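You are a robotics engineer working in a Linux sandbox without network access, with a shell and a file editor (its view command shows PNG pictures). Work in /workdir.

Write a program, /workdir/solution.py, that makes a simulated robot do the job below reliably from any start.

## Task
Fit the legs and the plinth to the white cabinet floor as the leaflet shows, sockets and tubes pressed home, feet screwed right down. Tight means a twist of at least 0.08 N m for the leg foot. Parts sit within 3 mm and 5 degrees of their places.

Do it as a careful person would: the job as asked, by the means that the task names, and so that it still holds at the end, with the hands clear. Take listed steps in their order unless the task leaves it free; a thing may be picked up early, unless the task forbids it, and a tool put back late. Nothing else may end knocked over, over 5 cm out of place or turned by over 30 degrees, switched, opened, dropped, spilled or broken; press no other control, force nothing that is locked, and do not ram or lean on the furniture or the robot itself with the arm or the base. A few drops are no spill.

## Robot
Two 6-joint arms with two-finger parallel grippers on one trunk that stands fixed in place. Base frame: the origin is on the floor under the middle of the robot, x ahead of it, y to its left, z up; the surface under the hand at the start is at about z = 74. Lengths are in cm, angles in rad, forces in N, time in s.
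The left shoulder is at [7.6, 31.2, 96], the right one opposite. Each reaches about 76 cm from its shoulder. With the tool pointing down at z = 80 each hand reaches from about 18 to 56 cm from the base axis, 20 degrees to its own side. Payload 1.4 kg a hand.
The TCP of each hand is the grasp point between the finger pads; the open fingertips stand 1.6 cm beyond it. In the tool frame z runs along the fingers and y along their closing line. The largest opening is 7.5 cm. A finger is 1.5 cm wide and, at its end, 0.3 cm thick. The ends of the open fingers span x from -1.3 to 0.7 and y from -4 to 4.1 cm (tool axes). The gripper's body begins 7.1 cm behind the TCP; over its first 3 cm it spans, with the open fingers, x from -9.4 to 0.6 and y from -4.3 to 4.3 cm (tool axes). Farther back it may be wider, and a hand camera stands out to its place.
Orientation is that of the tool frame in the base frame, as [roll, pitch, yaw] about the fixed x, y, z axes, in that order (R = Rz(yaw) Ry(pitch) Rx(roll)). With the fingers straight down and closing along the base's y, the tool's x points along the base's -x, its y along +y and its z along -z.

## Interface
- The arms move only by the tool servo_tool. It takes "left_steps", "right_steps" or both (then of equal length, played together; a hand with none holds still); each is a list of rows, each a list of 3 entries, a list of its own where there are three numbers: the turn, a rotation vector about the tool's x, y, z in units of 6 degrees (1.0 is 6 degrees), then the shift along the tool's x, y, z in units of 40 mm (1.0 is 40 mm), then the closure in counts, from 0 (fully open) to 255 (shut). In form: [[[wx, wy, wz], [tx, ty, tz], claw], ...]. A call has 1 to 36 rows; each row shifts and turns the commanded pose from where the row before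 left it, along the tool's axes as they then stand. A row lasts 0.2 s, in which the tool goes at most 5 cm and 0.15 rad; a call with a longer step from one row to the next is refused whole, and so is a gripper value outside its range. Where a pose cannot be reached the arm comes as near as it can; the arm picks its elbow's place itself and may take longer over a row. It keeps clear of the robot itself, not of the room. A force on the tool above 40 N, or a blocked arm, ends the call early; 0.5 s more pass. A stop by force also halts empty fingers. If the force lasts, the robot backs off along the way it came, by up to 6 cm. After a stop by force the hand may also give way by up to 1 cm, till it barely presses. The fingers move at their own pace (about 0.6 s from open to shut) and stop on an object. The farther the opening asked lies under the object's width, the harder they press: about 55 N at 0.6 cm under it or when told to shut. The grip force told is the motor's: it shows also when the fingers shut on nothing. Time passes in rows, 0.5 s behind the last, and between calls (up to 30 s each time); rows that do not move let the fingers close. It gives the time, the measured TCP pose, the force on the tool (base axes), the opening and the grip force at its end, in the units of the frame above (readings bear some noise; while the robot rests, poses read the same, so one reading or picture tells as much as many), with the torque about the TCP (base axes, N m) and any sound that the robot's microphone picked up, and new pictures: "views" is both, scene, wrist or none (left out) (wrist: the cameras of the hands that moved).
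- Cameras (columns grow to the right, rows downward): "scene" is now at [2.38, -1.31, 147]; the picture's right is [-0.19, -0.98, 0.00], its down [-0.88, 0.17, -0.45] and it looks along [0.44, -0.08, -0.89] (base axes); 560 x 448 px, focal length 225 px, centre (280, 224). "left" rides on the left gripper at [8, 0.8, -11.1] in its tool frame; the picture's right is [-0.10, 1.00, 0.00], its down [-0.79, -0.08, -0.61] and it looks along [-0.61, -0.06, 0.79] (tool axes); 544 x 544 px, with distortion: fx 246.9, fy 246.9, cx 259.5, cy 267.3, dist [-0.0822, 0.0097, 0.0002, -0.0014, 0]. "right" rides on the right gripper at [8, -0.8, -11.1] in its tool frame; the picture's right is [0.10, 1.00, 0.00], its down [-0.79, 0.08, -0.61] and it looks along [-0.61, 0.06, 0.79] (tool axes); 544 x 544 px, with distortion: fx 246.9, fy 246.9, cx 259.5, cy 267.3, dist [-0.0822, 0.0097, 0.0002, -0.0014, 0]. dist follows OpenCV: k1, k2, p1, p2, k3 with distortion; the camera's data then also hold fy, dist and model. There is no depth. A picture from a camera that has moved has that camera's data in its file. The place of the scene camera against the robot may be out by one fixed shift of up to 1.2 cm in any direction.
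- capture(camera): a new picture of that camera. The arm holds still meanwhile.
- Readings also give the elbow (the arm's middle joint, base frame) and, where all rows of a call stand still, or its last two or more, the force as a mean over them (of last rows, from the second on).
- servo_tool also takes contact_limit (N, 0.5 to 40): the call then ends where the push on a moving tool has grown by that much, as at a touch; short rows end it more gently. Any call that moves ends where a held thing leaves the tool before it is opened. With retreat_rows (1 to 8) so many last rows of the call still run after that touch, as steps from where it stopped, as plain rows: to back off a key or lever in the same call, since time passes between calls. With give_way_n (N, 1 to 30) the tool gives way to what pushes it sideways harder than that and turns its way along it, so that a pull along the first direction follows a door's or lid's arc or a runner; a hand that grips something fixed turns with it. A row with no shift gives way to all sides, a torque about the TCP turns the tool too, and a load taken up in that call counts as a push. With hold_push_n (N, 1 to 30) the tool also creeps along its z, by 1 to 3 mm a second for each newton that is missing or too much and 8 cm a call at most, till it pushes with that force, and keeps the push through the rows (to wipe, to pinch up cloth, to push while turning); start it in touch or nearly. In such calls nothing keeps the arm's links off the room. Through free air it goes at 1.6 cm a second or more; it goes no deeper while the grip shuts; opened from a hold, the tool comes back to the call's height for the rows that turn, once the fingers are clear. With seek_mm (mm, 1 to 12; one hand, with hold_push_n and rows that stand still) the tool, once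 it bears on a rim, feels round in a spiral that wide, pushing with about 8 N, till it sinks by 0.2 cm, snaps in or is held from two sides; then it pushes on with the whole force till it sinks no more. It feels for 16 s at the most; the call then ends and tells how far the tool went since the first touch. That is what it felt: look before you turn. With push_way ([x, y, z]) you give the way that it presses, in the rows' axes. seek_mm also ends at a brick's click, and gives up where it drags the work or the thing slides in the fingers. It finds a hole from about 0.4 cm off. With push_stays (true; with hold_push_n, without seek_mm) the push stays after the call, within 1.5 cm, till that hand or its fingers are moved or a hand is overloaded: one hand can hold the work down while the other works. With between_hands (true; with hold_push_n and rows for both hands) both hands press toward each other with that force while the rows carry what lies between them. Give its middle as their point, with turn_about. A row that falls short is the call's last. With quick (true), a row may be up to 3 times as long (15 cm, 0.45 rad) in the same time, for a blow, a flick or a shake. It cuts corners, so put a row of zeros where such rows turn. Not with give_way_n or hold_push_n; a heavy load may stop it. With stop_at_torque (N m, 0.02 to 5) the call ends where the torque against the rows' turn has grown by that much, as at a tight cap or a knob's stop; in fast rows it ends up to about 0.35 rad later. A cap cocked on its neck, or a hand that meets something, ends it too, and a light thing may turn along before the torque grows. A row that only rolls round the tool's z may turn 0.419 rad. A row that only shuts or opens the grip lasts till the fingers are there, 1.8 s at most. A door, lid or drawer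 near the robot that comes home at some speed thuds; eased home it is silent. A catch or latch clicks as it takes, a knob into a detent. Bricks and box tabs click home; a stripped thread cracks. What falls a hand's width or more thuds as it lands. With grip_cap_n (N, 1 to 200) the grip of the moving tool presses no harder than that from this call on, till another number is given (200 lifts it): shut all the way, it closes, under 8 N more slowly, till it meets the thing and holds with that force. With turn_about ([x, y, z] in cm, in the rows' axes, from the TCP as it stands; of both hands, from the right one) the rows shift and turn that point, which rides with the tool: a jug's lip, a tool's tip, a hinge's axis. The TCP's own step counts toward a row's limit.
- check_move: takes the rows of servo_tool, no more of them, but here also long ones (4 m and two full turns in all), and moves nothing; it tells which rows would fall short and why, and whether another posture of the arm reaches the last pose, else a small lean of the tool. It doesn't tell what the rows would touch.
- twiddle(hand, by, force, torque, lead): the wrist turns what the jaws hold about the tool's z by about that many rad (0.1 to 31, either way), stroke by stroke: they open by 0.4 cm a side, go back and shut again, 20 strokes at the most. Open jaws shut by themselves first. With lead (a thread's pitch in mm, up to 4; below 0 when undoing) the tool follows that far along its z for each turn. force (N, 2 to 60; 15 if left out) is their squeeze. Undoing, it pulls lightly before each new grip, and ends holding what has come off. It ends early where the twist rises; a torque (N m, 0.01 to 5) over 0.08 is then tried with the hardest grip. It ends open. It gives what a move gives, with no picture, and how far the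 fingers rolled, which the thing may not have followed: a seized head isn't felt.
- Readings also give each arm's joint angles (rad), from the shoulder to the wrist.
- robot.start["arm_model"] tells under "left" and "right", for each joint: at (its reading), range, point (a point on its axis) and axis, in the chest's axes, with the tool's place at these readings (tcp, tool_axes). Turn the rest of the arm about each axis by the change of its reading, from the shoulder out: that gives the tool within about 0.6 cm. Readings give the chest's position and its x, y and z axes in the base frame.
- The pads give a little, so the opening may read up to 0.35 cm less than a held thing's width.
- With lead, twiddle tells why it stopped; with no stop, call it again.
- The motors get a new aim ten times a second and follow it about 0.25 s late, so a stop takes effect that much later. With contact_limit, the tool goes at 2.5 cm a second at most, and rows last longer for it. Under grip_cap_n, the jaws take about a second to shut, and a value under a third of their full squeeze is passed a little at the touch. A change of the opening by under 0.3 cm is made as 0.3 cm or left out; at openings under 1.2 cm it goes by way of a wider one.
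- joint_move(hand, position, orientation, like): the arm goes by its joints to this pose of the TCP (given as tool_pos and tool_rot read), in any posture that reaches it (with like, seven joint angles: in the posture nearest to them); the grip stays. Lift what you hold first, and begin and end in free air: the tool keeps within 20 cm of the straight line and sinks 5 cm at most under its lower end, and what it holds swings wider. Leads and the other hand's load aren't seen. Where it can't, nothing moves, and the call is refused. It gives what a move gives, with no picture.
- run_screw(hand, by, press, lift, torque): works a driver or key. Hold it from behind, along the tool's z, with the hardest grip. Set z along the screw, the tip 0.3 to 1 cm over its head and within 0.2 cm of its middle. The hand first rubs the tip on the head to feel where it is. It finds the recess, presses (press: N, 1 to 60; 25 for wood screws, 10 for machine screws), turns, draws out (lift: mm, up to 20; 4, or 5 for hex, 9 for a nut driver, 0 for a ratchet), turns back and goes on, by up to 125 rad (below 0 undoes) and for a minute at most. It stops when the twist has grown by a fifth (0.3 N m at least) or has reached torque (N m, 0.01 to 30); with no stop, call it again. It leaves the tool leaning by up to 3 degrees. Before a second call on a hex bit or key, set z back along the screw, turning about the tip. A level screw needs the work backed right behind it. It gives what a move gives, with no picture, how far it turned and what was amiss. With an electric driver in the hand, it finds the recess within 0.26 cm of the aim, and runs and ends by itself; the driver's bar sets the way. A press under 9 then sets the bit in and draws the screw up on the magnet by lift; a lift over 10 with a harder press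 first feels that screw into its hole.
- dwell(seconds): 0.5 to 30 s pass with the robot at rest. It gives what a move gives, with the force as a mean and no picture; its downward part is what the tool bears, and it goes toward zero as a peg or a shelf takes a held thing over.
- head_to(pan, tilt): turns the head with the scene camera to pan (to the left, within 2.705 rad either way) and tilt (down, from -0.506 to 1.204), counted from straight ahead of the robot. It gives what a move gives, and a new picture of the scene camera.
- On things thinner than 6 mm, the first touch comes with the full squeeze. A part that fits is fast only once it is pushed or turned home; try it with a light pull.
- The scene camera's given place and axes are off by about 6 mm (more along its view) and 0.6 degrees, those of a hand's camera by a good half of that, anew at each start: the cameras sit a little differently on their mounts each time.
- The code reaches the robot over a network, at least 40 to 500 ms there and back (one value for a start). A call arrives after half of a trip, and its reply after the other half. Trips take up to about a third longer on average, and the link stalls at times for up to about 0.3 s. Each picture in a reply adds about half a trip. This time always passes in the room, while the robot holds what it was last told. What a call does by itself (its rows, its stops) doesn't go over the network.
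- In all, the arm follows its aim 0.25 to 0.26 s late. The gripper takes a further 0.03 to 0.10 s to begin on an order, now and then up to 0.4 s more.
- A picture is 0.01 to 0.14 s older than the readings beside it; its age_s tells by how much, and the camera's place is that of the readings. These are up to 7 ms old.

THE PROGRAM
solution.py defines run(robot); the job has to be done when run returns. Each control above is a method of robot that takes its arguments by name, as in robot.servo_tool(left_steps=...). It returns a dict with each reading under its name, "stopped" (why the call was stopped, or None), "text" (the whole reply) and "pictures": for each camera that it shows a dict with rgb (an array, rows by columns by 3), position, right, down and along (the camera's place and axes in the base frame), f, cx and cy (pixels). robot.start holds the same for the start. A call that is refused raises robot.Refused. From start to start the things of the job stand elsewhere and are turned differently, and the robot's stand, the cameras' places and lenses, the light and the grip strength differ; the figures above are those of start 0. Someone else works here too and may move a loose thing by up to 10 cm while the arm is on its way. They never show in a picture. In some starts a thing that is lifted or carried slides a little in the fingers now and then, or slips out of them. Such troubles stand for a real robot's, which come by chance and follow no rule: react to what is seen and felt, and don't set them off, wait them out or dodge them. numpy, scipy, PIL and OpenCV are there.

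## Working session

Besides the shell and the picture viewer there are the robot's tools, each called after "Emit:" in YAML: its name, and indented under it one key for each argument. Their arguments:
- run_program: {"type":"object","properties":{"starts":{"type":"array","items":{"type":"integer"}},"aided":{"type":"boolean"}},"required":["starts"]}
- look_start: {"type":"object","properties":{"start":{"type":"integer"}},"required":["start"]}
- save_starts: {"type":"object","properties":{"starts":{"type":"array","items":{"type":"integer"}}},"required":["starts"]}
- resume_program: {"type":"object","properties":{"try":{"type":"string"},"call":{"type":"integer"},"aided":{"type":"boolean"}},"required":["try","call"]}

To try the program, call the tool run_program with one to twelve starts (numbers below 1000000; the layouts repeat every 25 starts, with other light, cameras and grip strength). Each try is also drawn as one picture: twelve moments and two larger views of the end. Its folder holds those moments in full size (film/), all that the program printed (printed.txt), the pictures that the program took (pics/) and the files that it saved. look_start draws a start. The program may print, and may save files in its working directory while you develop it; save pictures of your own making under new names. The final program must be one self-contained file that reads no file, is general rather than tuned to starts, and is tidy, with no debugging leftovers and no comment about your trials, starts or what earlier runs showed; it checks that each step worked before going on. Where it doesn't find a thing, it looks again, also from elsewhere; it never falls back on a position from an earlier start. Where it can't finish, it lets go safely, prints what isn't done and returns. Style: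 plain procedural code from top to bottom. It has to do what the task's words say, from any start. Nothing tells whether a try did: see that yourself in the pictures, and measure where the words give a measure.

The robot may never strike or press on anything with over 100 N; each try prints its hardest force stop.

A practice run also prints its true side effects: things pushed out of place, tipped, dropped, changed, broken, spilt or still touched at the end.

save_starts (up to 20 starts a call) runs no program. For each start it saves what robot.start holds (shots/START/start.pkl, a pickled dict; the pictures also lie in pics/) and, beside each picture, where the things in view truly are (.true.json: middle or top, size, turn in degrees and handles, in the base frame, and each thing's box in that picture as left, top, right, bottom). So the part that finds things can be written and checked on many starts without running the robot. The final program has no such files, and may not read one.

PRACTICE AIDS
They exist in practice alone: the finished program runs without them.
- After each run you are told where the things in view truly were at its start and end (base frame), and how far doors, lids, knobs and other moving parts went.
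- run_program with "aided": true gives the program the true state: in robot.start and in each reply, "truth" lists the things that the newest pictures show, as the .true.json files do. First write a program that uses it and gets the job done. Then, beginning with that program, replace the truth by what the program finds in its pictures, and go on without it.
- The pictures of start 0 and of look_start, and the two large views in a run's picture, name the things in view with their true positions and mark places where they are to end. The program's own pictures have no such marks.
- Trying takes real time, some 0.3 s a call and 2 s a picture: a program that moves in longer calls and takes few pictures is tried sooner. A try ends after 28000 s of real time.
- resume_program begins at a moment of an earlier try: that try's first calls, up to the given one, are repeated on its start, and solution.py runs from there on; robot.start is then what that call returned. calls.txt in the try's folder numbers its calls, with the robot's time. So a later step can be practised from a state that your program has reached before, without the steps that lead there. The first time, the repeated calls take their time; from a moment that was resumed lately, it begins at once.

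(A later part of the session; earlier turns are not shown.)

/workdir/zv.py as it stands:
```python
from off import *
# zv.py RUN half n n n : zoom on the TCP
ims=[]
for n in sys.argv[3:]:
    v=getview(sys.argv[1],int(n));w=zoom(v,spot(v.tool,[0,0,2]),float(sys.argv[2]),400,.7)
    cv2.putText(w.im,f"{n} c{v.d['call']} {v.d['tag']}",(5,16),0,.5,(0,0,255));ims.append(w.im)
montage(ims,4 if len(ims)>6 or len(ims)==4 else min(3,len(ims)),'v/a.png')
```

```bash
cd /workdir; cat src/h_plan.py
```

```text
# ---------------------------------------------------------------- keeping clear

FINGER_BALLS = np.array([[x, r, z, r] for z, r, back, count in [
    (1.45, 0.15, -0.7, 3), (0.7, 0.22, -1.35, 3), (-0.2, 0.3, -2.1, 4), (-1.3, 0.45, -2.9, 4),
    (-2.6, 0.7, -3.8, 4), (-4.2, 1.0, -5.4, 4), (-5.8, 1.3, -8.2, 5)] for x in np.linspace(back, 0.6 - r, count)])
BODY_BALLS = np.array([[x, y, -7.6, 2.0] for x in np.linspace(-8, -0.8, 4) for y in np.linspace(-3.3, 3.3, 4)]
                      + [[-4.4, 0, z, 3.7] for z in (-11, -14, -17)]
                      + [[8.5, 0.8, -11.8, 2.6], [8.5, -0.8, -11.8, 2.6], [5, 0, -13, 2], [2, 0, -13, 2]])
ARM_BALLS = [(3, [7.4, 0, 4]), (3, [7.4, 0, 7]), (3, [0, 0, 0]), (3, [2, 0, 5]), (2, [17, 0, 6]), (2, [9, 0, 6])]


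def gaps_to(things, points, radii):
    """The least distance of each set of balls from each thing, counted up to 4 cm."""
    gaps = np.full((len(things), len(points)), 4.0)
    radii = np.broadcast_to(radii, points.shape[:-1])
    columns = np.moveaxis(points, -1, 0)
    low, high = (np.ascontiguousarray(columns + side * (radii + 4), np.float32) for side in (-1, 1))
    for gap, thing in zip(gaps, things):
        half = abs(thing.pose[:3, :3]) @ (thing.kind.high - thing.kind.middle)
        least, most = np.float32([middle(thing) - half, middle(thing) + half])[..., None, None]
        near = np.nonzero(np.all((low < most) & (high > least), 0))
        if len(near[0]):
            np.minimum.at(gap, near[0], distance(thing.kind.shape, apply(inv(thing.pose), points[near])) - radii[near])
    return gaps


def berths(things):
    return np.array([[thing.kind.berth] for thing in things])


def all_but(thing):
    return [other for other in job.things if other is not thing] + job.bench


def arm_balls(arm, q, opening, loaded):
    """Middles and radii of balls that stand for the arm in each of these postures."""
    frames = shoulder_pose(arm) @ joint_frames(q)
    balls = np.vstack([FINGER_BALLS, FINGER_BALLS * [1, -1, 1, 1], BODY_BALLS])
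    if loaded:
        points = arm.load.kind.edges[::5, :3]
        balls = np.vstack([balls, np.c_[apply(arm.grip, points), np.full(len(points), 0.1)]])
    sliding = np.outer(np.sign(balls[:, 1]) * (np.arange(len(balls)) < 2 * len(FINGER_BALLS)), Y)
    hand = apply(frames[:, 6], balls[:, :3] + np.multiply.outer(opening / 2, sliding))
    links = [spot(frames[:, joint], point)[:, None] for joint, point in ARM_BALLS]
    return np.concatenate([hand] + links, 1), np.r_[balls[:, 3], np.full(len(links), 3.7)]


def arm_gaps(arm, q, opening, things, loaded=False):
    return gaps_to(things, *arm_balls(arm, q, opening, loaded))


def raised(arm, q, height, back):
    """The posture with the tool lifted to a height and drawn back toward the shoulder, or the nearest such."""
    T = tool_pose(arm, q)
    inward = unit((spot(arm.shoulder) - spot(T)) * [1, 1, 0])
    changes = sorted(product(range(-6, 12, 2), range(0, 50, 7)), key=lambda change: abs(change[0]) + change[1] / 6)
    steps = [np.r_[inward * (back + more) + Z * max(height - T[2, 3], 0), np.cross(Z, inward) * slant * DEG]
             for more, slant in changes]
    postures = np.vstack([posture(arm, nudged(T, np.array(steps))), q])
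    return postures[postures[:, 2] >= min(q[2], STRETCHED)][0] if height else q


def detours(arm, goal):
    """Runs of postures to pass on the way to a goal: the plain ones first, then random ones."""
    for height, back in [(0, 0), (10, 0), (14, 0), (18, 0), (22, 0), (14, 6), (22, 8), (28, 4)]:
        yield [raised(arm, q, height, back) for q in (arm.q, goal)]
    for _ in range(80):
        first, last = (raised(arm, q, *job.dice.uniform([6, -8], [28, 12])) for q in (arm.q, goal))
        between = first + (last - first) * job.dice.uniform(size=6)
        yield [first, raised(arm, between, *job.dice.uniform([14, -15], [32, 10])), last]


def route(arm, goal):
    """Postures, row by row, that take the arm and its load to the goal clear of everything."""
    best = (-0.9, None)
    opening = max(arm.opening, 7.5 * (1 - arm.claw / 255))
    for count, detour in enumerate(detours(arm, goal)):
        stops = [arm.q] + detour + [goal]
        path = np.vstack([arm.q] + [swing_path(a, b) for a, b in zip(stops, stops[1:]) if abs(a - b).max() > 1e-3])
        gaps = arm_gaps(arm, path, opening, job.things + job.bench, bool(arm.load))
        places = spot(tool_pose(arm, path))
        wanted = np.minimum(*(gaps[:, [end]] + 0.2 * norm(places - places[end], axis=1) for end in (0, -1)))
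        spare = np.min(gaps - np.minimum(wanted - 0.2, berths(job.things + job.bench) + 0.7))
        best = max(best, (spare, path), key=lambda entry: entry[0])
        if best[0] >= (0 if count < 7 else -0.5):
            break
    route_note(arm, goal, detour, best, opening)  #D
    if best[1] is None:
        raise Setback("there is no clear way for the arm")
    return np.vstack([best[1][1:], goal])


def ready_fingers(arm, opening):
    """Set the opening for the way to come, first rising till the fingers can take it untouched."""
    rises = np.arange(10)
    ends = np.array([upward_path(arm, rise)[-1] for rise in rises])
    gaps = np.min([arm_gaps(arm, ends, width, job.things + job.bench) for width in np.linspace(arm.opening, opening, 6)], (0, 1))
    rise = rises[np.argmax(gaps >= min(gaps.max(), 0.8))]
    if rise and abs(opening - arm.opening) > 0.3:
        print(f'    clear by {rise}', gaps[:rise + 1])  #D
        follow(arm, upward_path(arm, rise), rest=0)
    arm.claw = closure(opening)


def rest_posture(arm):
    return np.array([1.15 * arm.side, 0.2, -0.2, 1.3, 0, 0])


def parked(arm):
    return abs(arm.q - rest_posture(arm)).max() < 0.15


def park(arm):
    if not parked(arm):
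        follow(arm, route(arm, rest_posture(arm)), rest=0)


def travel(arm, goal, rest=2, picture=False):
    """Take the tool to a pose, with the other arm out of the way. An arm that reaches far takes longer to settle."""
    q = posture(arm, goal, 0.01)
    if np.isnan(q).any():
        raise Setback("a pose is out of reach")
    for other in job.arms:
        if other is not arm:
            park(other)
    take_up_command(arm)
    follow(arm, route(arm, q), rest=rest * (4 if q[2] < STRETCHED + 0.15 else 1), picture=picture)


# ---------------------------------------------------------------- choosing grasps

HOVER = 4.0
MOVE_COST = 4.0
AWKWARD = 20.0
TOUCH_COST = 60.0


def joint_strain(arm, T):
    """How near tool poses bring the joints to their ends; infinite where out of reach.

    Postures in which the present step has already gone wrong count as strained, too.
    """
    q = posture(arm, T) - arm.errors[:6]
    cost = 0.7 * np.sum(np.maximum(1 - np.minimum(q - LOWEST, HIGHEST - q) / 0.3, 0) ** 2, -1)
    cost += np.maximum(1 + (STRETCHED - q[..., 2]) / 0.25, 0) ** 2
    cost += sum(1.5 * np.exp(-np.sum((q - failed) ** 2, -1) / 0.2) for failed in arm.shunned)
    return np.nan_to_num(cost, nan=np.inf)


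def strain(arm, T, rise):
    """How awkward tool poses are that are come to from above."""
    return ((lean(T @ DOWN) / (45 * DEG)) ** 2 + (T[..., 2, 1] / 0.2) ** 2
            + joint_strain(arm, T) + joint_strain(arm, shift(rise * Z) @ T))


def crowding(arm, T, opening, things):
    """How near the open hand comes to things at and above these poses; infinite where it runs into one."""
    gaps = np.minimum(*(arm_gaps(arm, posture(arm, shift(lift * Z) @ T, -0.1), opening, things) for lift in (0, HOVER)))
    least = gaps.min(0)
    cost = 1.4 * np.sum(berths(things) * np.maximum(berths(things) - gaps, 0) ** 2, 0)
    return np.where(least > -job.leeway, cost + TOUCH_COST * (least < 0.08) * (1.1 - least), np.inf)


def with_crowding(costs, arm, T, opening, things):
    """The costs of tool poses, with their crowding added."""
    costs, open_to = costs.copy(), np.isfinite(costs)
    if open_to.any():
        costs[open_to] += crowding(arm, T[open_to], np.broadcast_to(opening, costs.shape)[open_to], things)
    return costs


def reach_costs(kind, places, rise):
    """The strain of every grasp at every place, by place, arm and grasp."""
    costs = np.full((len(places), 2, len(kind.grasps.poses)), np.inf, np.float32)
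    upward = np.einsum("pa,gab->pgb", places[:, 2, :3], kind.grasps.poses[:, :3, :3], optimize=True)
    p, g = np.nonzero((upward[..., 2] < -0.45) & (abs(upward[..., 1]) < 0.3))
    for a, arm in enumerate(job.arms):
        costs[p, a, g] = strain(arm, places[p] @ kind.grasps.poses[g], rise)
    return costs


def way_stations(thing):
    """Poses in which a part may be put down on the way, to be taken anew."""
    others = [other for other in job.things if other is not thing]
    spots = np.array([[x, 0, FLOOR_TOP] for x in (-8, -1.5, 5)])
    spots = list(spots[gaps_to(others, spots[:, None] + Z, 4.0).min(0, initial=4) > 1.5])
    grid = plane_grid(np.arange(-14, 20, 2), np.arange(-56, 57, 2), 0).reshape(-1, 3)
    room = gaps_to(others + job.bench[1:], grid[:, None] + Z, 4.5).min(0)
    for arm in job.arms:
        merit = np.where(room > 0.5, room - 0.2 * norm(grid - spot(arm.shoulder, [38, 0, -22]), axis=1), -np.inf)
        for _ in range(2):
            if merit.max() > -np.inf:
                spots.append(grid[merit.argmax()])
                merit[norm(grid - spots[-1], axis=1) < 8] = -np.inf
    rests = [pose for lie in thing.kind.lies[:thing.kind.rests] for pose in resting(thing.kind, lie, 30)]
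    return np.array([shift(place) @ rest for place in spots for rest in rests]).reshape(-1, 4, 4)


def plan_carry(thing, goals, fitting):
    """The first move of the easiest way to bring a part to one of its goals, in a fitting grasp.

    A tube that lies on its side may be taken askew: the closing fingers swing it round.
    The crowding at a place is first guessed, and worked out only once the way leads there.
    """
    kind, grasps, guess = thing.kind, thing.kind.grasps, 4.0
    upright = abs(thing.pose[2, 2]) > 0.95
    skews = [0, -20, 20, -40, 40] if kind is TUBE else [0]
    twists = np.array(range(0, 360, max(360 // kind.symmetry, 30)) if upright else skews) * DEG
    starts = thing.pose @ turn(Z, twists) if upright else spun(kind, thing.pose, twists / DEG)
    askew = abs(twists) * (not upright)
    stations = way_stations(thing)
    places = np.concatenate([starts, goals, stations])
    role = np.repeat(["start", "goal", "station"], [len(starts), len(goals), len(stations)])
    costs = guess + np.concatenate([
        reach_costs(kind, starts, HOVER), np.where(fitting, 2 * reach_costs(kind, goals, kind.entry + 2), np.inf),
        reach_costs(kind, stations, HOVER)])
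    costs[:len(starts)] += (askew / (8 * DEG))[:, None, None]
    checked = np.zeros(len(places), bool)
    while True:
        to_go = np.where(role == "goal", 0, np.inf)
        for _ in range(4):
            onward = costs + np.float32(np.where(role == "start", np.inf, to_go))[:, None, None]
            total = costs + np.float32(onward.min(0) + MOVE_COST + grasps.drawbacks)
            to_go = np.where(role == "goal", 0, total.min((1, 2)))
        way, moves = [to_go[:len(starts)].argmin()], []
        if np.isinf(to_go[way[0]]):
            return Record(thing=thing, cost=np.inf)
        while role[way[-1]] != "goal":
            moves.append(np.unravel_index(total[way[-1]].argmin(), total.shape[1:]))
            way.append(onward[(slice(None),) + moves[-1]].argmin())
        if checked[way].all():
            break
        for p in (p for p in way if not checked[p]):
            checked[p] = True
            costs[p] -= guess
            stages = [(grasps.widths + 1, make_thing(kind, places[p]))] + [(7.5, thing)] * int(p < len(starts) and askew[p] > 0)
            for opening, itself in stages:
                costs[p] = [with_crowding(row, arm, places[p] @ grasps.poses, opening, all_but(thing) + [itself])
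                            for arm, row in zip(job.arms, costs[p])]
    arm, grasp, width = job.arms[moves[0][0]], grasps.poses[moves[0][1]], grasps.widths[moves[0][1]]
    pick = places[way[0]] @ grasp
    openings = np.full(5, 7.5) if askew[way[0]] else width + np.linspace(3.6 if kind is PLINTH else 2.2, 1, 5)
    opening = openings[crowding(arm, np.array([pick] * 5), openings, all_but(thing) + [thing]).argmin()]
    return Record(thing=thing, cost=to_go[way[0]], moves=len(moves), arm=arm, pick=pick, grip=inv(grasp),
                  width=width, opening=opening, place=places[way[1]])


def hardship(thing, motion):
    """How hard a part would be to take after this motion."""
    moved, grasps = make_thing(thing.kind, motion @ thing.pose), thing.kind.grasps
    costs = [with_crowding(row, arm, moved.pose @ grasps.poses, grasps.widths + 1.5, all_but(thing) + [moved])
             for arm, row in zip(job.arms, reach_costs(thing.kind, moved.pose[None], HOVER)[0])]
    edges = apply(moved.pose, thing.kind.edges[:, :3])
    out = min(norm((edges - spot(arm.shoulder))[:, :2], axis=1).min() for arm in job.arms)
    return min(np.min(costs), AWKWARD) + 0.2 * max(out - 58, 0) ** 2


def make_drag(tips, drawbacks, motions, opening=0.0, rolls=False):
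    """The fingertips start at one of the tips; fingers that are open then shut on the part."""
    return Record(tips=tips, drawbacks=drawbacks, motions=motions, opening=opening, rolls=rolls)


def tube_drags(tube, way_in):
    """A lying tube is drawn along by its near end, swung round by that end, or rolled under a finger."""
    def tips(*ranges, beyond=0.0):
        offsets = np.array(list(product(*ranges)))
        return middle(tube) - beyond * inward + offsets @ [axis, behind, Z], offsets ** 2 @ [0.6, 0, 2]

    inward, axis = unit(way_in), tube.pose[:3, 2] * np.sign(tube.pose[:3, 2] @ way_in)
    angle = np.arcsin(np.cross(axis, inward)[2])
    behind, pivot = np.sign(angle) * np.cross(axis, Z), shift(middle(tube) - 2 * axis)
    for shares in np.linspace(0, [1, 0.6], 7).T:
        yield make_drag(*tips([2.2, 3], [0], [-0.1, 0.3], beyond=0.3), shift(np.outer(7 * shares, inward)), opening=4.3)
        yield make_drag(*tips([1.8, 2.5, 3.2], [2.4, 3, 3.8], [0, 0.4, 0.8]), pivot @ turn(Z, angle * shares) @ inv(pivot))
    for length in (3, 2.2, 1.5, 1, 0.6) if abs(angle) > 30 * DEG else ():
        yield make_drag(*tips([0.5, 1.7, 2.8, 3.6], [0], np.arange(-0.6, 1.1, 0.4), beyond=(length + 0.4) / abs(np.sin(angle))),
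                        shift(np.outer(np.linspace(0, -length, 7), behind)), rolls=True)


def hooking_drags(thing, way_in):
    """Other parts are hooked by a rim or a side, or pinched. Those at the end of the arm's reach go straight in."""
    bottom, widest = apply(thing.pose, thing.kind.edges[:, :3])[:, 2].min(), 25 if norm(way_in) > 70 else 100
    behind, aside, height = (a.ravel() for a in np.meshgrid(np.arange(-4, 6, 0.5), np.arange(-3, 3.1, 1), [0.6, 1.2, 1.8]))
    for length, swerve in product([10, 7, 4], range(-widest, widest + 1, 25)):
        way = spot(turn(Z, swerve * DEG), unit(way_in))
        tips = middle(thing) * [1, 1, 0] + np.c_[-behind, aside, height + bottom] @ [way, np.cross(Z, way), Z]
        ahead = distance(thing.kind.shape, apply(inv(thing.pose), tips[:, None] + np.outer(np.arange(0, 2.6, 0.1), way)))
        biting = (ahead[:, 0] > 0.6) & (ahead.min(1) < -0.1)
        yield make_drag(tips[biting], (aside ** 2 + 2 * height ** 2)[biting], shift(np.outer(np.linspace(0, length, 7), way)))
    short, height = (a.ravel() for a in np.meshgrid(np.arange(-0.4, 2, 0.4), [1.0, 1.5, 2.0]))
    tips = middle(thing) * [1, 1, 0] + np.c_[short, height + bottom] @ [unit(way_in), Z]
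    for length in (8, 4):
        yield make_drag(tips, 10 + 10 * (short + 0.4) ** 2 + height ** 2, shift(np.outer(np.linspace(0, length, 7), unit(way_in))), 7.2)


def nearest_arm(thing):
    return min(job.arms, key=lambda arm: norm(middle(thing) - spot(arm.shoulder)))


def to_shoulder(thing):
    return (spot(nearest_arm(thing).shoulder) - middle(thing)) * [1, 1, 0]


def plan_rake(arm, tube):
    """The first and last tool pose of the stroke that best rolls a lying tube nearer under the held one."""
    axis = tube.pose[:3, 2] * np.sign(tube.pose[:3, 2] @ to_shoulder(tube))
    behind = np.cross(axis, Z) * np.sign(np.cross(Z, axis) @ to_shoulder(tube))
    along, beyond, slant, roll = (a.ravel() for a in np.meshgrid(
        np.arange(0, 3.1, 0.5), np.arange(0.2, 3.3, 0.3), np.arange(45, 76, 2.5), range(-110, 111, 10)))
    hands, touch = aimed(arm, middle(tube), slant, 0, roll), middle(tube) + np.outer(along, axis)
    ahead = -(hands @ arm.grip)[:, :3, 2]
    above = unit(np.cross(axis, ahead)) * np.sign(np.cross(axis, behind)[2])
    ends = touch + 2.5 * above + beyond[:, None] * ahead
    rims = ends - 1.6 * above - touch
    lengths = rims @ behind - 0.4
    first = shift(ends - spot(hands @ arm.grip)) @ hands
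    last = shift(np.outer(-2 * lengths, behind) + np.outer(0.9 - rims[:, 2], Z)) @ first
    costs = np.where((lengths > 0.3) & (rims[:, 2] > -1.2), 0.1 * along ** 2 - 3 * lengths, np.inf)
    for poses in (first, last):
        costs += 0.3 * (joint_strain(arm, poses) + joint_strain(arm, shift(HOVER * Z) @ poses))
        costs = with_crowding(costs, arm, poses, arm.width, all_but(tube))
    if np.isinf(costs.min()):
        raise Setback("a leg tube lies too far out")
    print('  rake', *(round(float(a[costs.argmin()]), 1) for a in (along, beyond, slant, roll, lengths, costs)), posture(arm, first[costs.argmin()]))  #D
    return first[costs.argmin()], last[costs.argmin()]


def plan_drag(thing):
    """The easiest stroke of the fingertips that moves a far or hemmed-in part toward where it can be taken."""
    plan = Record(thing=thing, cost=np.inf)
    if norm(to_shoulder(thing)) > 56:
        plan = better_drag(plan, np.arange(20, 76, 5), [0], [0, -25, 25, -45, 45, -75, 75, -100, 100])
    if plan.cost > TOUCH_COST and thing.kind is not PLINTH and hardship(thing, np.eye(4)) >= AWKWARD:
        plan = better_drag(plan, np.arange(0, 76, 5), np.arange(-30, 31, 15), np.arange(-120, 121, 15))
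    return plan


def better_drag(best, *attitudes):
    """The best of a plan so far and all strokes with the hand at these slants, sideways leans and rolls."""
    thing = best.thing
    arm, now = nearest_arm(thing), hardship(thing, np.eye(4))
    edges, others = apply(thing.pose, thing.kind.edges[::3, :3]) + 0.5 * Z, all_but(thing)
    slant, sideways, roll = (a.ravel() for a in np.meshgrid(*attitudes))
    drags = tube_drags if thing.kind is TUBE and abs(thing.pose[2, 2]) < 0.5 else hooking_drags
    for drag in drags(thing, to_shoulder(thing)):
        drawback = 30 + hardship(thing, drag.motions[-2]) - now
        if drawback > min(best.cost, 28) or gaps_to(others, apply(drag.motions[1:], edges), 0).min() < 0.2:
            continue
        moves = (apply(drag.motions, drag.tips) - drag.tips) * (1 + drag.rolls)
        hands = aimed(arm, drag.tips[:, None], slant, sideways, roll) @ shift(-1.6 * Z)
        poses = (shift(moves)[:, :, None] @ hands).reshape(len(moves), -1, 4, 4)
        costs = drawback + np.add.outer(drag.drawbacks, (slant / 45) ** 2 + (sideways / 20) ** 2 + (roll / 60) ** 2).ravel()
        costs[(drag.opening > 0) & (abs(poses[0, :, :3, 1] @ (thing.pose[:3, 2] if thing.kind is TUBE else Z)) > 0.4)] = np.inf
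        for k, weight in [(0, 0.5), (3, 0.05), (6, 0.05)]:
            costs += weight * (joint_strain(arm, poses[k]) + joint_strain(arm, shift(HOVER * Z) @ poses[k]))
            costs = with_crowding(costs, arm, poses[k], drag.opening, others + [thing] * (k == 0 and not drag.rolls))
        open_to = np.isfinite(costs)
        if drag.rolls and open_to.any():
            costs[open_to] += np.where(abs(arm_gaps(arm, posture(arm, poses[0, open_to]), 0, [thing])[0] + 0.55) < 0.25, 0, np.inf)
        DEV.pics and costs.size and print('   ', drag.opening, drag.rolls, (spot(drag.motions[-1], middle(thing)) - middle(thing))[:2].round(1), '%.0f %.0f' % (drawback, costs.min()), costs.argmin() // len(slant), slant[costs.argmin() % len(slant)], sideways[costs.argmin() % len(slant)], roll[costs.argmin() % len(slant)])  #D
        if costs.min(initial=np.inf) < min(best.cost, 2.5 * TOUCH_COST):
            best = Record(thing=thing, cost=costs.min(), arm=arm, poses=poses[:, costs.argmin()],
                          motion=drag.motions[-2], opening=drag.opening, rolls=drag.rolls)
    return best
```

```bash
cd /workdir; cat src/j_hand.py
```

```text
# ---------------------------------------------------------------- handling parts

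def load_pose(arm):
    return tool_pose(arm) @ arm.grip


def holds(arm):
    return abs(arm.opening + 0.08 - arm.width) < min(0.4, arm.width / 2)


def take(plan):
    """Pick a part up as planned; False if a close look calls for a new plan.

    A far part is drawn nearer as it is lifted, so that it stays in reach if it falls.
    """
    arm, thing, before = plan.arm, plan.thing, plan.thing.pose
    print(f'take {thing.kind.name} {middle(thing).round()} {arm.name} slant {lean(plan.pick @ DOWN) / DEG:.0f} moves {plan.moves} cost {plan.cost:.0f}')  #D
    ready_fingers(arm, plan.opening)
    travel(arm, shift(HOVER * Z) @ plan.pick, picture=True)
    if not close_look(arm, thing):
        return False
    change = step_to(before, thing.pose)[3:]
    if thing.kind.symmetry > 4:
        change -= before[:3, 2] * (before[:3, 2] @ change)
    pick = shift(middle(thing)) @ turn(change) @ shift(-spot(before, thing.kind.middle)) @ plan.pick
    if np.isinf(strain(arm, pick, HOVER)):
        return False
    land(arm, pick, height=HOVER)
    close_in(arm, pick)
    set_fingers(arm, 0, 4)
    print(f'  shut {arm.opening}', mmdeg(step_to(pick, tool_pose(arm))))  #D
    job.things.remove(thing)
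    arm.width = plan.width
    arm.grip = arm.first_grip = nudged(np.eye(4), step_to(np.eye(4), inv(tool_pose(arm)) @ pick) * [1, 0, 1, 0, 1, 0]) @ plan.grip
    if not holds(arm):
        set_fingers(arm, plan.opening, 3)
        raise Setback(f"the fingers missed the {thing.kind.name}")
    arm.load = thing
    backward = -pick[:3, 2] * [1, 1, 0] * (norm(to_shoulder(thing)) > 62)
    follow(arm, upward_path(arm, HOVER, Z + backward), rest=0)
    return True


def let_go(arm, rise=HOVER):
    """Open the fingers and draw the hand up, ready for a picture."""
    thing = arm.load
    thing.pose, arm.load = load_pose(arm), None
    job.things.append(thing)
    set_fingers(arm, arm.width + 1.3, 3)
    follow(arm, upward_path(arm, rise), picture=True)


def hold_over(arm, place, rise):
    """Carry the load to this height over a place, and see how it sits in the fingers."""
    travel(arm, shift(rise * Z) @ place @ inv(arm.grip), picture=True)
    if not holds(arm):
        raise Setback(f"the {arm.load.kind.name} slipped in the fingers")
    look_in_hand(arm)


def put_down(arm, place):
    thing = arm.load
    land(arm, place @ inv(arm.grip), 0.2)
    let_go(arm)
    thing.pose = place


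def set_aside(arm):
    """Put the load down wherever that is easiest."""
    follow(arm, upward_path(arm, 2), rest=0)
    places = PLINTH_STANDS if arm.load.kind is PLINTH else way_stations(arm.load)
    poses, arm.width = places @ inv(arm.grip), arm.opening + 0.08
    place = places[with_crowding(strain(arm, poses, HOVER), arm, poses, arm.width + 1.3, all_but(arm.load)).argmin()]
    hold_over(arm, place, HOVER)
    put_down(arm, place)


def drag_nearer(plan):
    """Move a far part with the fingertips, and find it again."""
    arm, thing, before = plan.arm, plan.thing, middle(plan.thing)
    print(f'drag {thing.kind.name} {before.round()} by {(spot(plan.poses[-1]) - spot(plan.poses[0]))[:2].round()} turn {step_to(np.eye(4), plan.motion)[5] / DEG:.0f} slant {lean(plan.poses[0] @ DOWN) / DEG:.0f} opening {plan.opening} cost {plan.cost:.0f}')  #D
    ready_fingers(arm, max(plan.opening, 3))
    travel(arm, shift(HOVER * Z) @ plan.poses[0], picture=True)
    if close_look(arm, thing):
        shifts = shift(middle(thing) - before + np.outer(np.arange(0, 1, 0.1), unit(spot(arm.shoulder) - before) * [1, 1, 0]))
        poses = shifts[np.isfinite(strain(arm, shifts @ plan.poses[0], HOVER)).argmax()] @ plan.poses
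        arm.claw = closure(plan.opening)
        land(arm, poses[0], height=HOVER)
        if not plan.rolls:
            close_in(arm, poses[0])
        print('    landed', mmdeg(step_to(poses[0], tool_pose(arm))), arm.motor)  #D
        path = posture(arm, np.concatenate([nudged(a, np.outer([1 / 3, 2 / 3, 1], step_to(a, b)))
                                            for a, b in zip(poses, poses[1:])]), -0.1)
        job.squeeze = 10
        set_fingers(arm, 0, 4)
        print('    pinched', arm.opening)  #D
        follow(arm, path[~np.isnan(path[:, 0])], rest=1)
        job.squeeze = 200
        set_fingers(arm, plan.opening)
        thing.pose = plan.motion @ thing.pose
        follow(arm, upward_path(arm, HOVER), rest=0)
        print('    dragged', versus(thing.kind, thing.pose))  #D
        survey([], (before + 2 * middle(thing)) / 3, 11)


def bring(kind, goals, allowed=True):
    """Bring one of the loose parts of a kind over one of the goals; gives the arm and that goal."""
    candidates = [thing for thing in loose(kind) if norm((middle(thing) - spot(goals[0]))[:2]) < 6] or loose(kind)
    for _ in range(16):
        plans = [plan_carry(thing, goals, kind.grasps.fitting & allowed) for thing in candidates]
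        drags = [plan_drag(thing) for thing in candidates] if all(plan.cost > TOUCH_COST for plan in plans) else []
        plan = min(plans + drags, key=lambda plan: plan.cost, default=Record(cost=np.inf))
        if np.isinf(plan.cost):
            raise Setback(f"there is no {kind.name} that can be taken")
        candidates = [plan.thing]
        if plan in drags:
            drag_nearer(plan)
            candidates = loose(kind)
        elif take(plan):
            hold_over(plan.arm, plan.place, kind.entry + 2 if plan.moves == 1 else HOVER)
            if plan.moves == 1:
                print(f'  hover slant {lean(tool_pose(plan.arm) @ DOWN) / DEG:.0f} v{DEV.n - 1} q', plan.arm.motor)  #D
                return plan.arm, plan.place
            put_down(plan.arm, plan.place)
    raise Setback(f"the {kind.name} can't be brought to its place")


def rake_nearer(arm):
    """Roll a tube that lies beyond the fingertips nearer, under another one that is held by its end."""
    end_on = (TUBE.grasps.poses[:, 2, 2] < -0.999) & (TUBE.grasps.poses[:, 2, 3] > 7)
    bring(TUBE, way_stations(loose(TUBE)[0]), np.outer([other is arm for other in job.arms], end_on))
    if not loose(TUBE):
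        raise Setback("the far leg tube is not in sight")
    tube = loose(TUBE)[0]
    first, last = plan_rake(arm, tube)
    travel(arm, shift(HOVER * Z) @ first)
    land(arm, first, height=HOVER)
    print('    landed', mmdeg(step_to(first, tool_pose(arm))), arm.motor)  #D
    follow(arm, posture(arm, nudged(first, np.outer(eased(16), step_to(first, last))), -0.1), rest=1, press=1.5)
    print('    ended', mmdeg(step_to(last, tool_pose(arm))), arm.motor)  #D
    tube.pose = shift((spot(last) - spot(first)) * [0.5, 0.5, 0]) @ tube.pose
    follow(arm, upward_path(arm, HOVER), rest=0)
    set_aside(arm)
    survey([], middle(tube), 11)
    print('    raked', versus(TUBE, tube.pose))  #D


def secure_last_tube():
    """While there is still another tube to rake with, see that the fingertips can get at the last one."""
    while len(loose(TUBE)) == 2 and job.rakings < 4:
        far = max(loose(TUBE), key=lambda tube: norm(to_shoulder(tube)))
        if norm(to_shoulder(far)) < 72 or plan_drag(far).cost < 35:
            return
        job.rakings += 1
        rake_nearer(nearest_arm(far))


def push(arm, forces, point, pose=None, picture=False):
    """Press down at a point of the tool, with one force a row, on the way to a pose."""
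    q = arm.q if pose is None else posture(arm, pose, -0.05)
    q = np.where(np.isnan(q), arm.q, q)
    commands = []
    for force in forces:
        arm.effort = effort_for(arm, q, force, point)
        commands.append(motor_command(arm, q, np.clip((q - arm.q) / 0.005, -1, 1), arm.effort))
    picture = picture or DEV.pics  #D
    send(arm, commands, picture)


def best_aim(misses, stretch):
    """The shift from its reckoned place at which a hole most likely is, after these misses."""
    grid = plane_grid(*[np.linspace(-0.5, 0.5, 41)] * 2, 0).reshape(-1, 3)
    chance = (1 + (norm(grid, axis=1) / 0.13) ** 2) ** -2.5
    for miss in misses:
        chance *= 1 - 0.85 * np.exp(-(norm((grid - np.linalg.solve(stretch, miss))[:, :2], axis=1) / 0.09) ** 2)
    return stretch @ grid[chance.argmax()]
```

```bash
cd /workdir; python3 zv.py 050_start133 9 115 116 117 118 120 132 133 134 && cp v/a.png v/b.png; python3 zv.py 050_start137 12 105 106 107 108 109 113 114 115; python3 why.py 050_start137 109 FOOT 3; python3 why.py 050_start133 114 FOOT 3;python3 why.py 050_start133 132 FOOT 3
```

```text
left [ 0.04  0.62 -0.37  1.03  0.52 -2.17] [-33.05  49.1   21.78]
right [ 0.13 -0.28 -0.04 -2.95 -0.23  0.23] [-34.65 -11.03  21.92]
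goal left n461 free419 slants ((0.0), (60.0)) best s15 [] ; right n596 free555 slants ((0.0), (60.0)) best s15 []
left [ 0.1   0.02 -0.24 -1.27  0.37 -0.39] [-39.12  33.9   21.9 ]
right [ 0.05  0.01  0.29  2.19  1.07 -5.23] [-37.33 -25.66  21.61]
goal left n564 free564 slants ((0.0), (60.0)) best s15 [] ; right n453 free453 slants ((0.0), (60.0)) best s15 []
left [ 0.1   0.03 -0.26 -1.26  0.37 -0.39] [-39.12  33.9   21.91]
right [ 0.05  0.02  0.32  2.18  1.06 -5.23] [-37.33 -25.65  21.62]
goal left n565 free565 slants ((0.0), (60.0)) best s15 [] ; right n453 free453 slants ((0.0), (60.0)) best s15 []Traceback (most recent call last):
  File "/workdir/why.py", line 17, in <module>
    print(np.unique(spot(way_stations(t),k.middle).round()[:,:2],axis=0).tolist())
                                      ^
NameError: name 't' is not defined
Traceback (most recent call last):
  File "/workdir/why.py", line 16, in <module>
    for t in loose(k): print(middle(t).round(),t.pose[:3,2],'r%.0f'%min(norm((middle(t)-spot(a.shoulder))[:2]) for a in job.arms),'cost %.0f'%plan_carry(t,seats(k,leg)).cost,why(k,t.pose[None],all_but(t)+[t],HOVER))
                                                                                                                                              ~~~~~~~~~~^^^^^^^^^^^^^^^^
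TypeError: plan_carry() missing 1 required positional argument: 'fitting'
Traceback (most recent call last):
  File "/workdir/why.py", line 16, in <module>
    for t in loose(k): print(middle(t).round(),t.pose[:3,2],'r%.0f'%min(norm((middle(t)-spot(a.shoulder))[:2]) for a in job.arms),'cost %.0f'%plan_carry(t,seats(k,leg)).cost,why(k,t.pose[None],all_but(t)+[t],HOVER))
                                                                                                                                              ~~~~~~~~~~^^^^^^^^^^^^^^^^
TypeError: plan_carry() missing 1 required positional argument: 'fitting'
```

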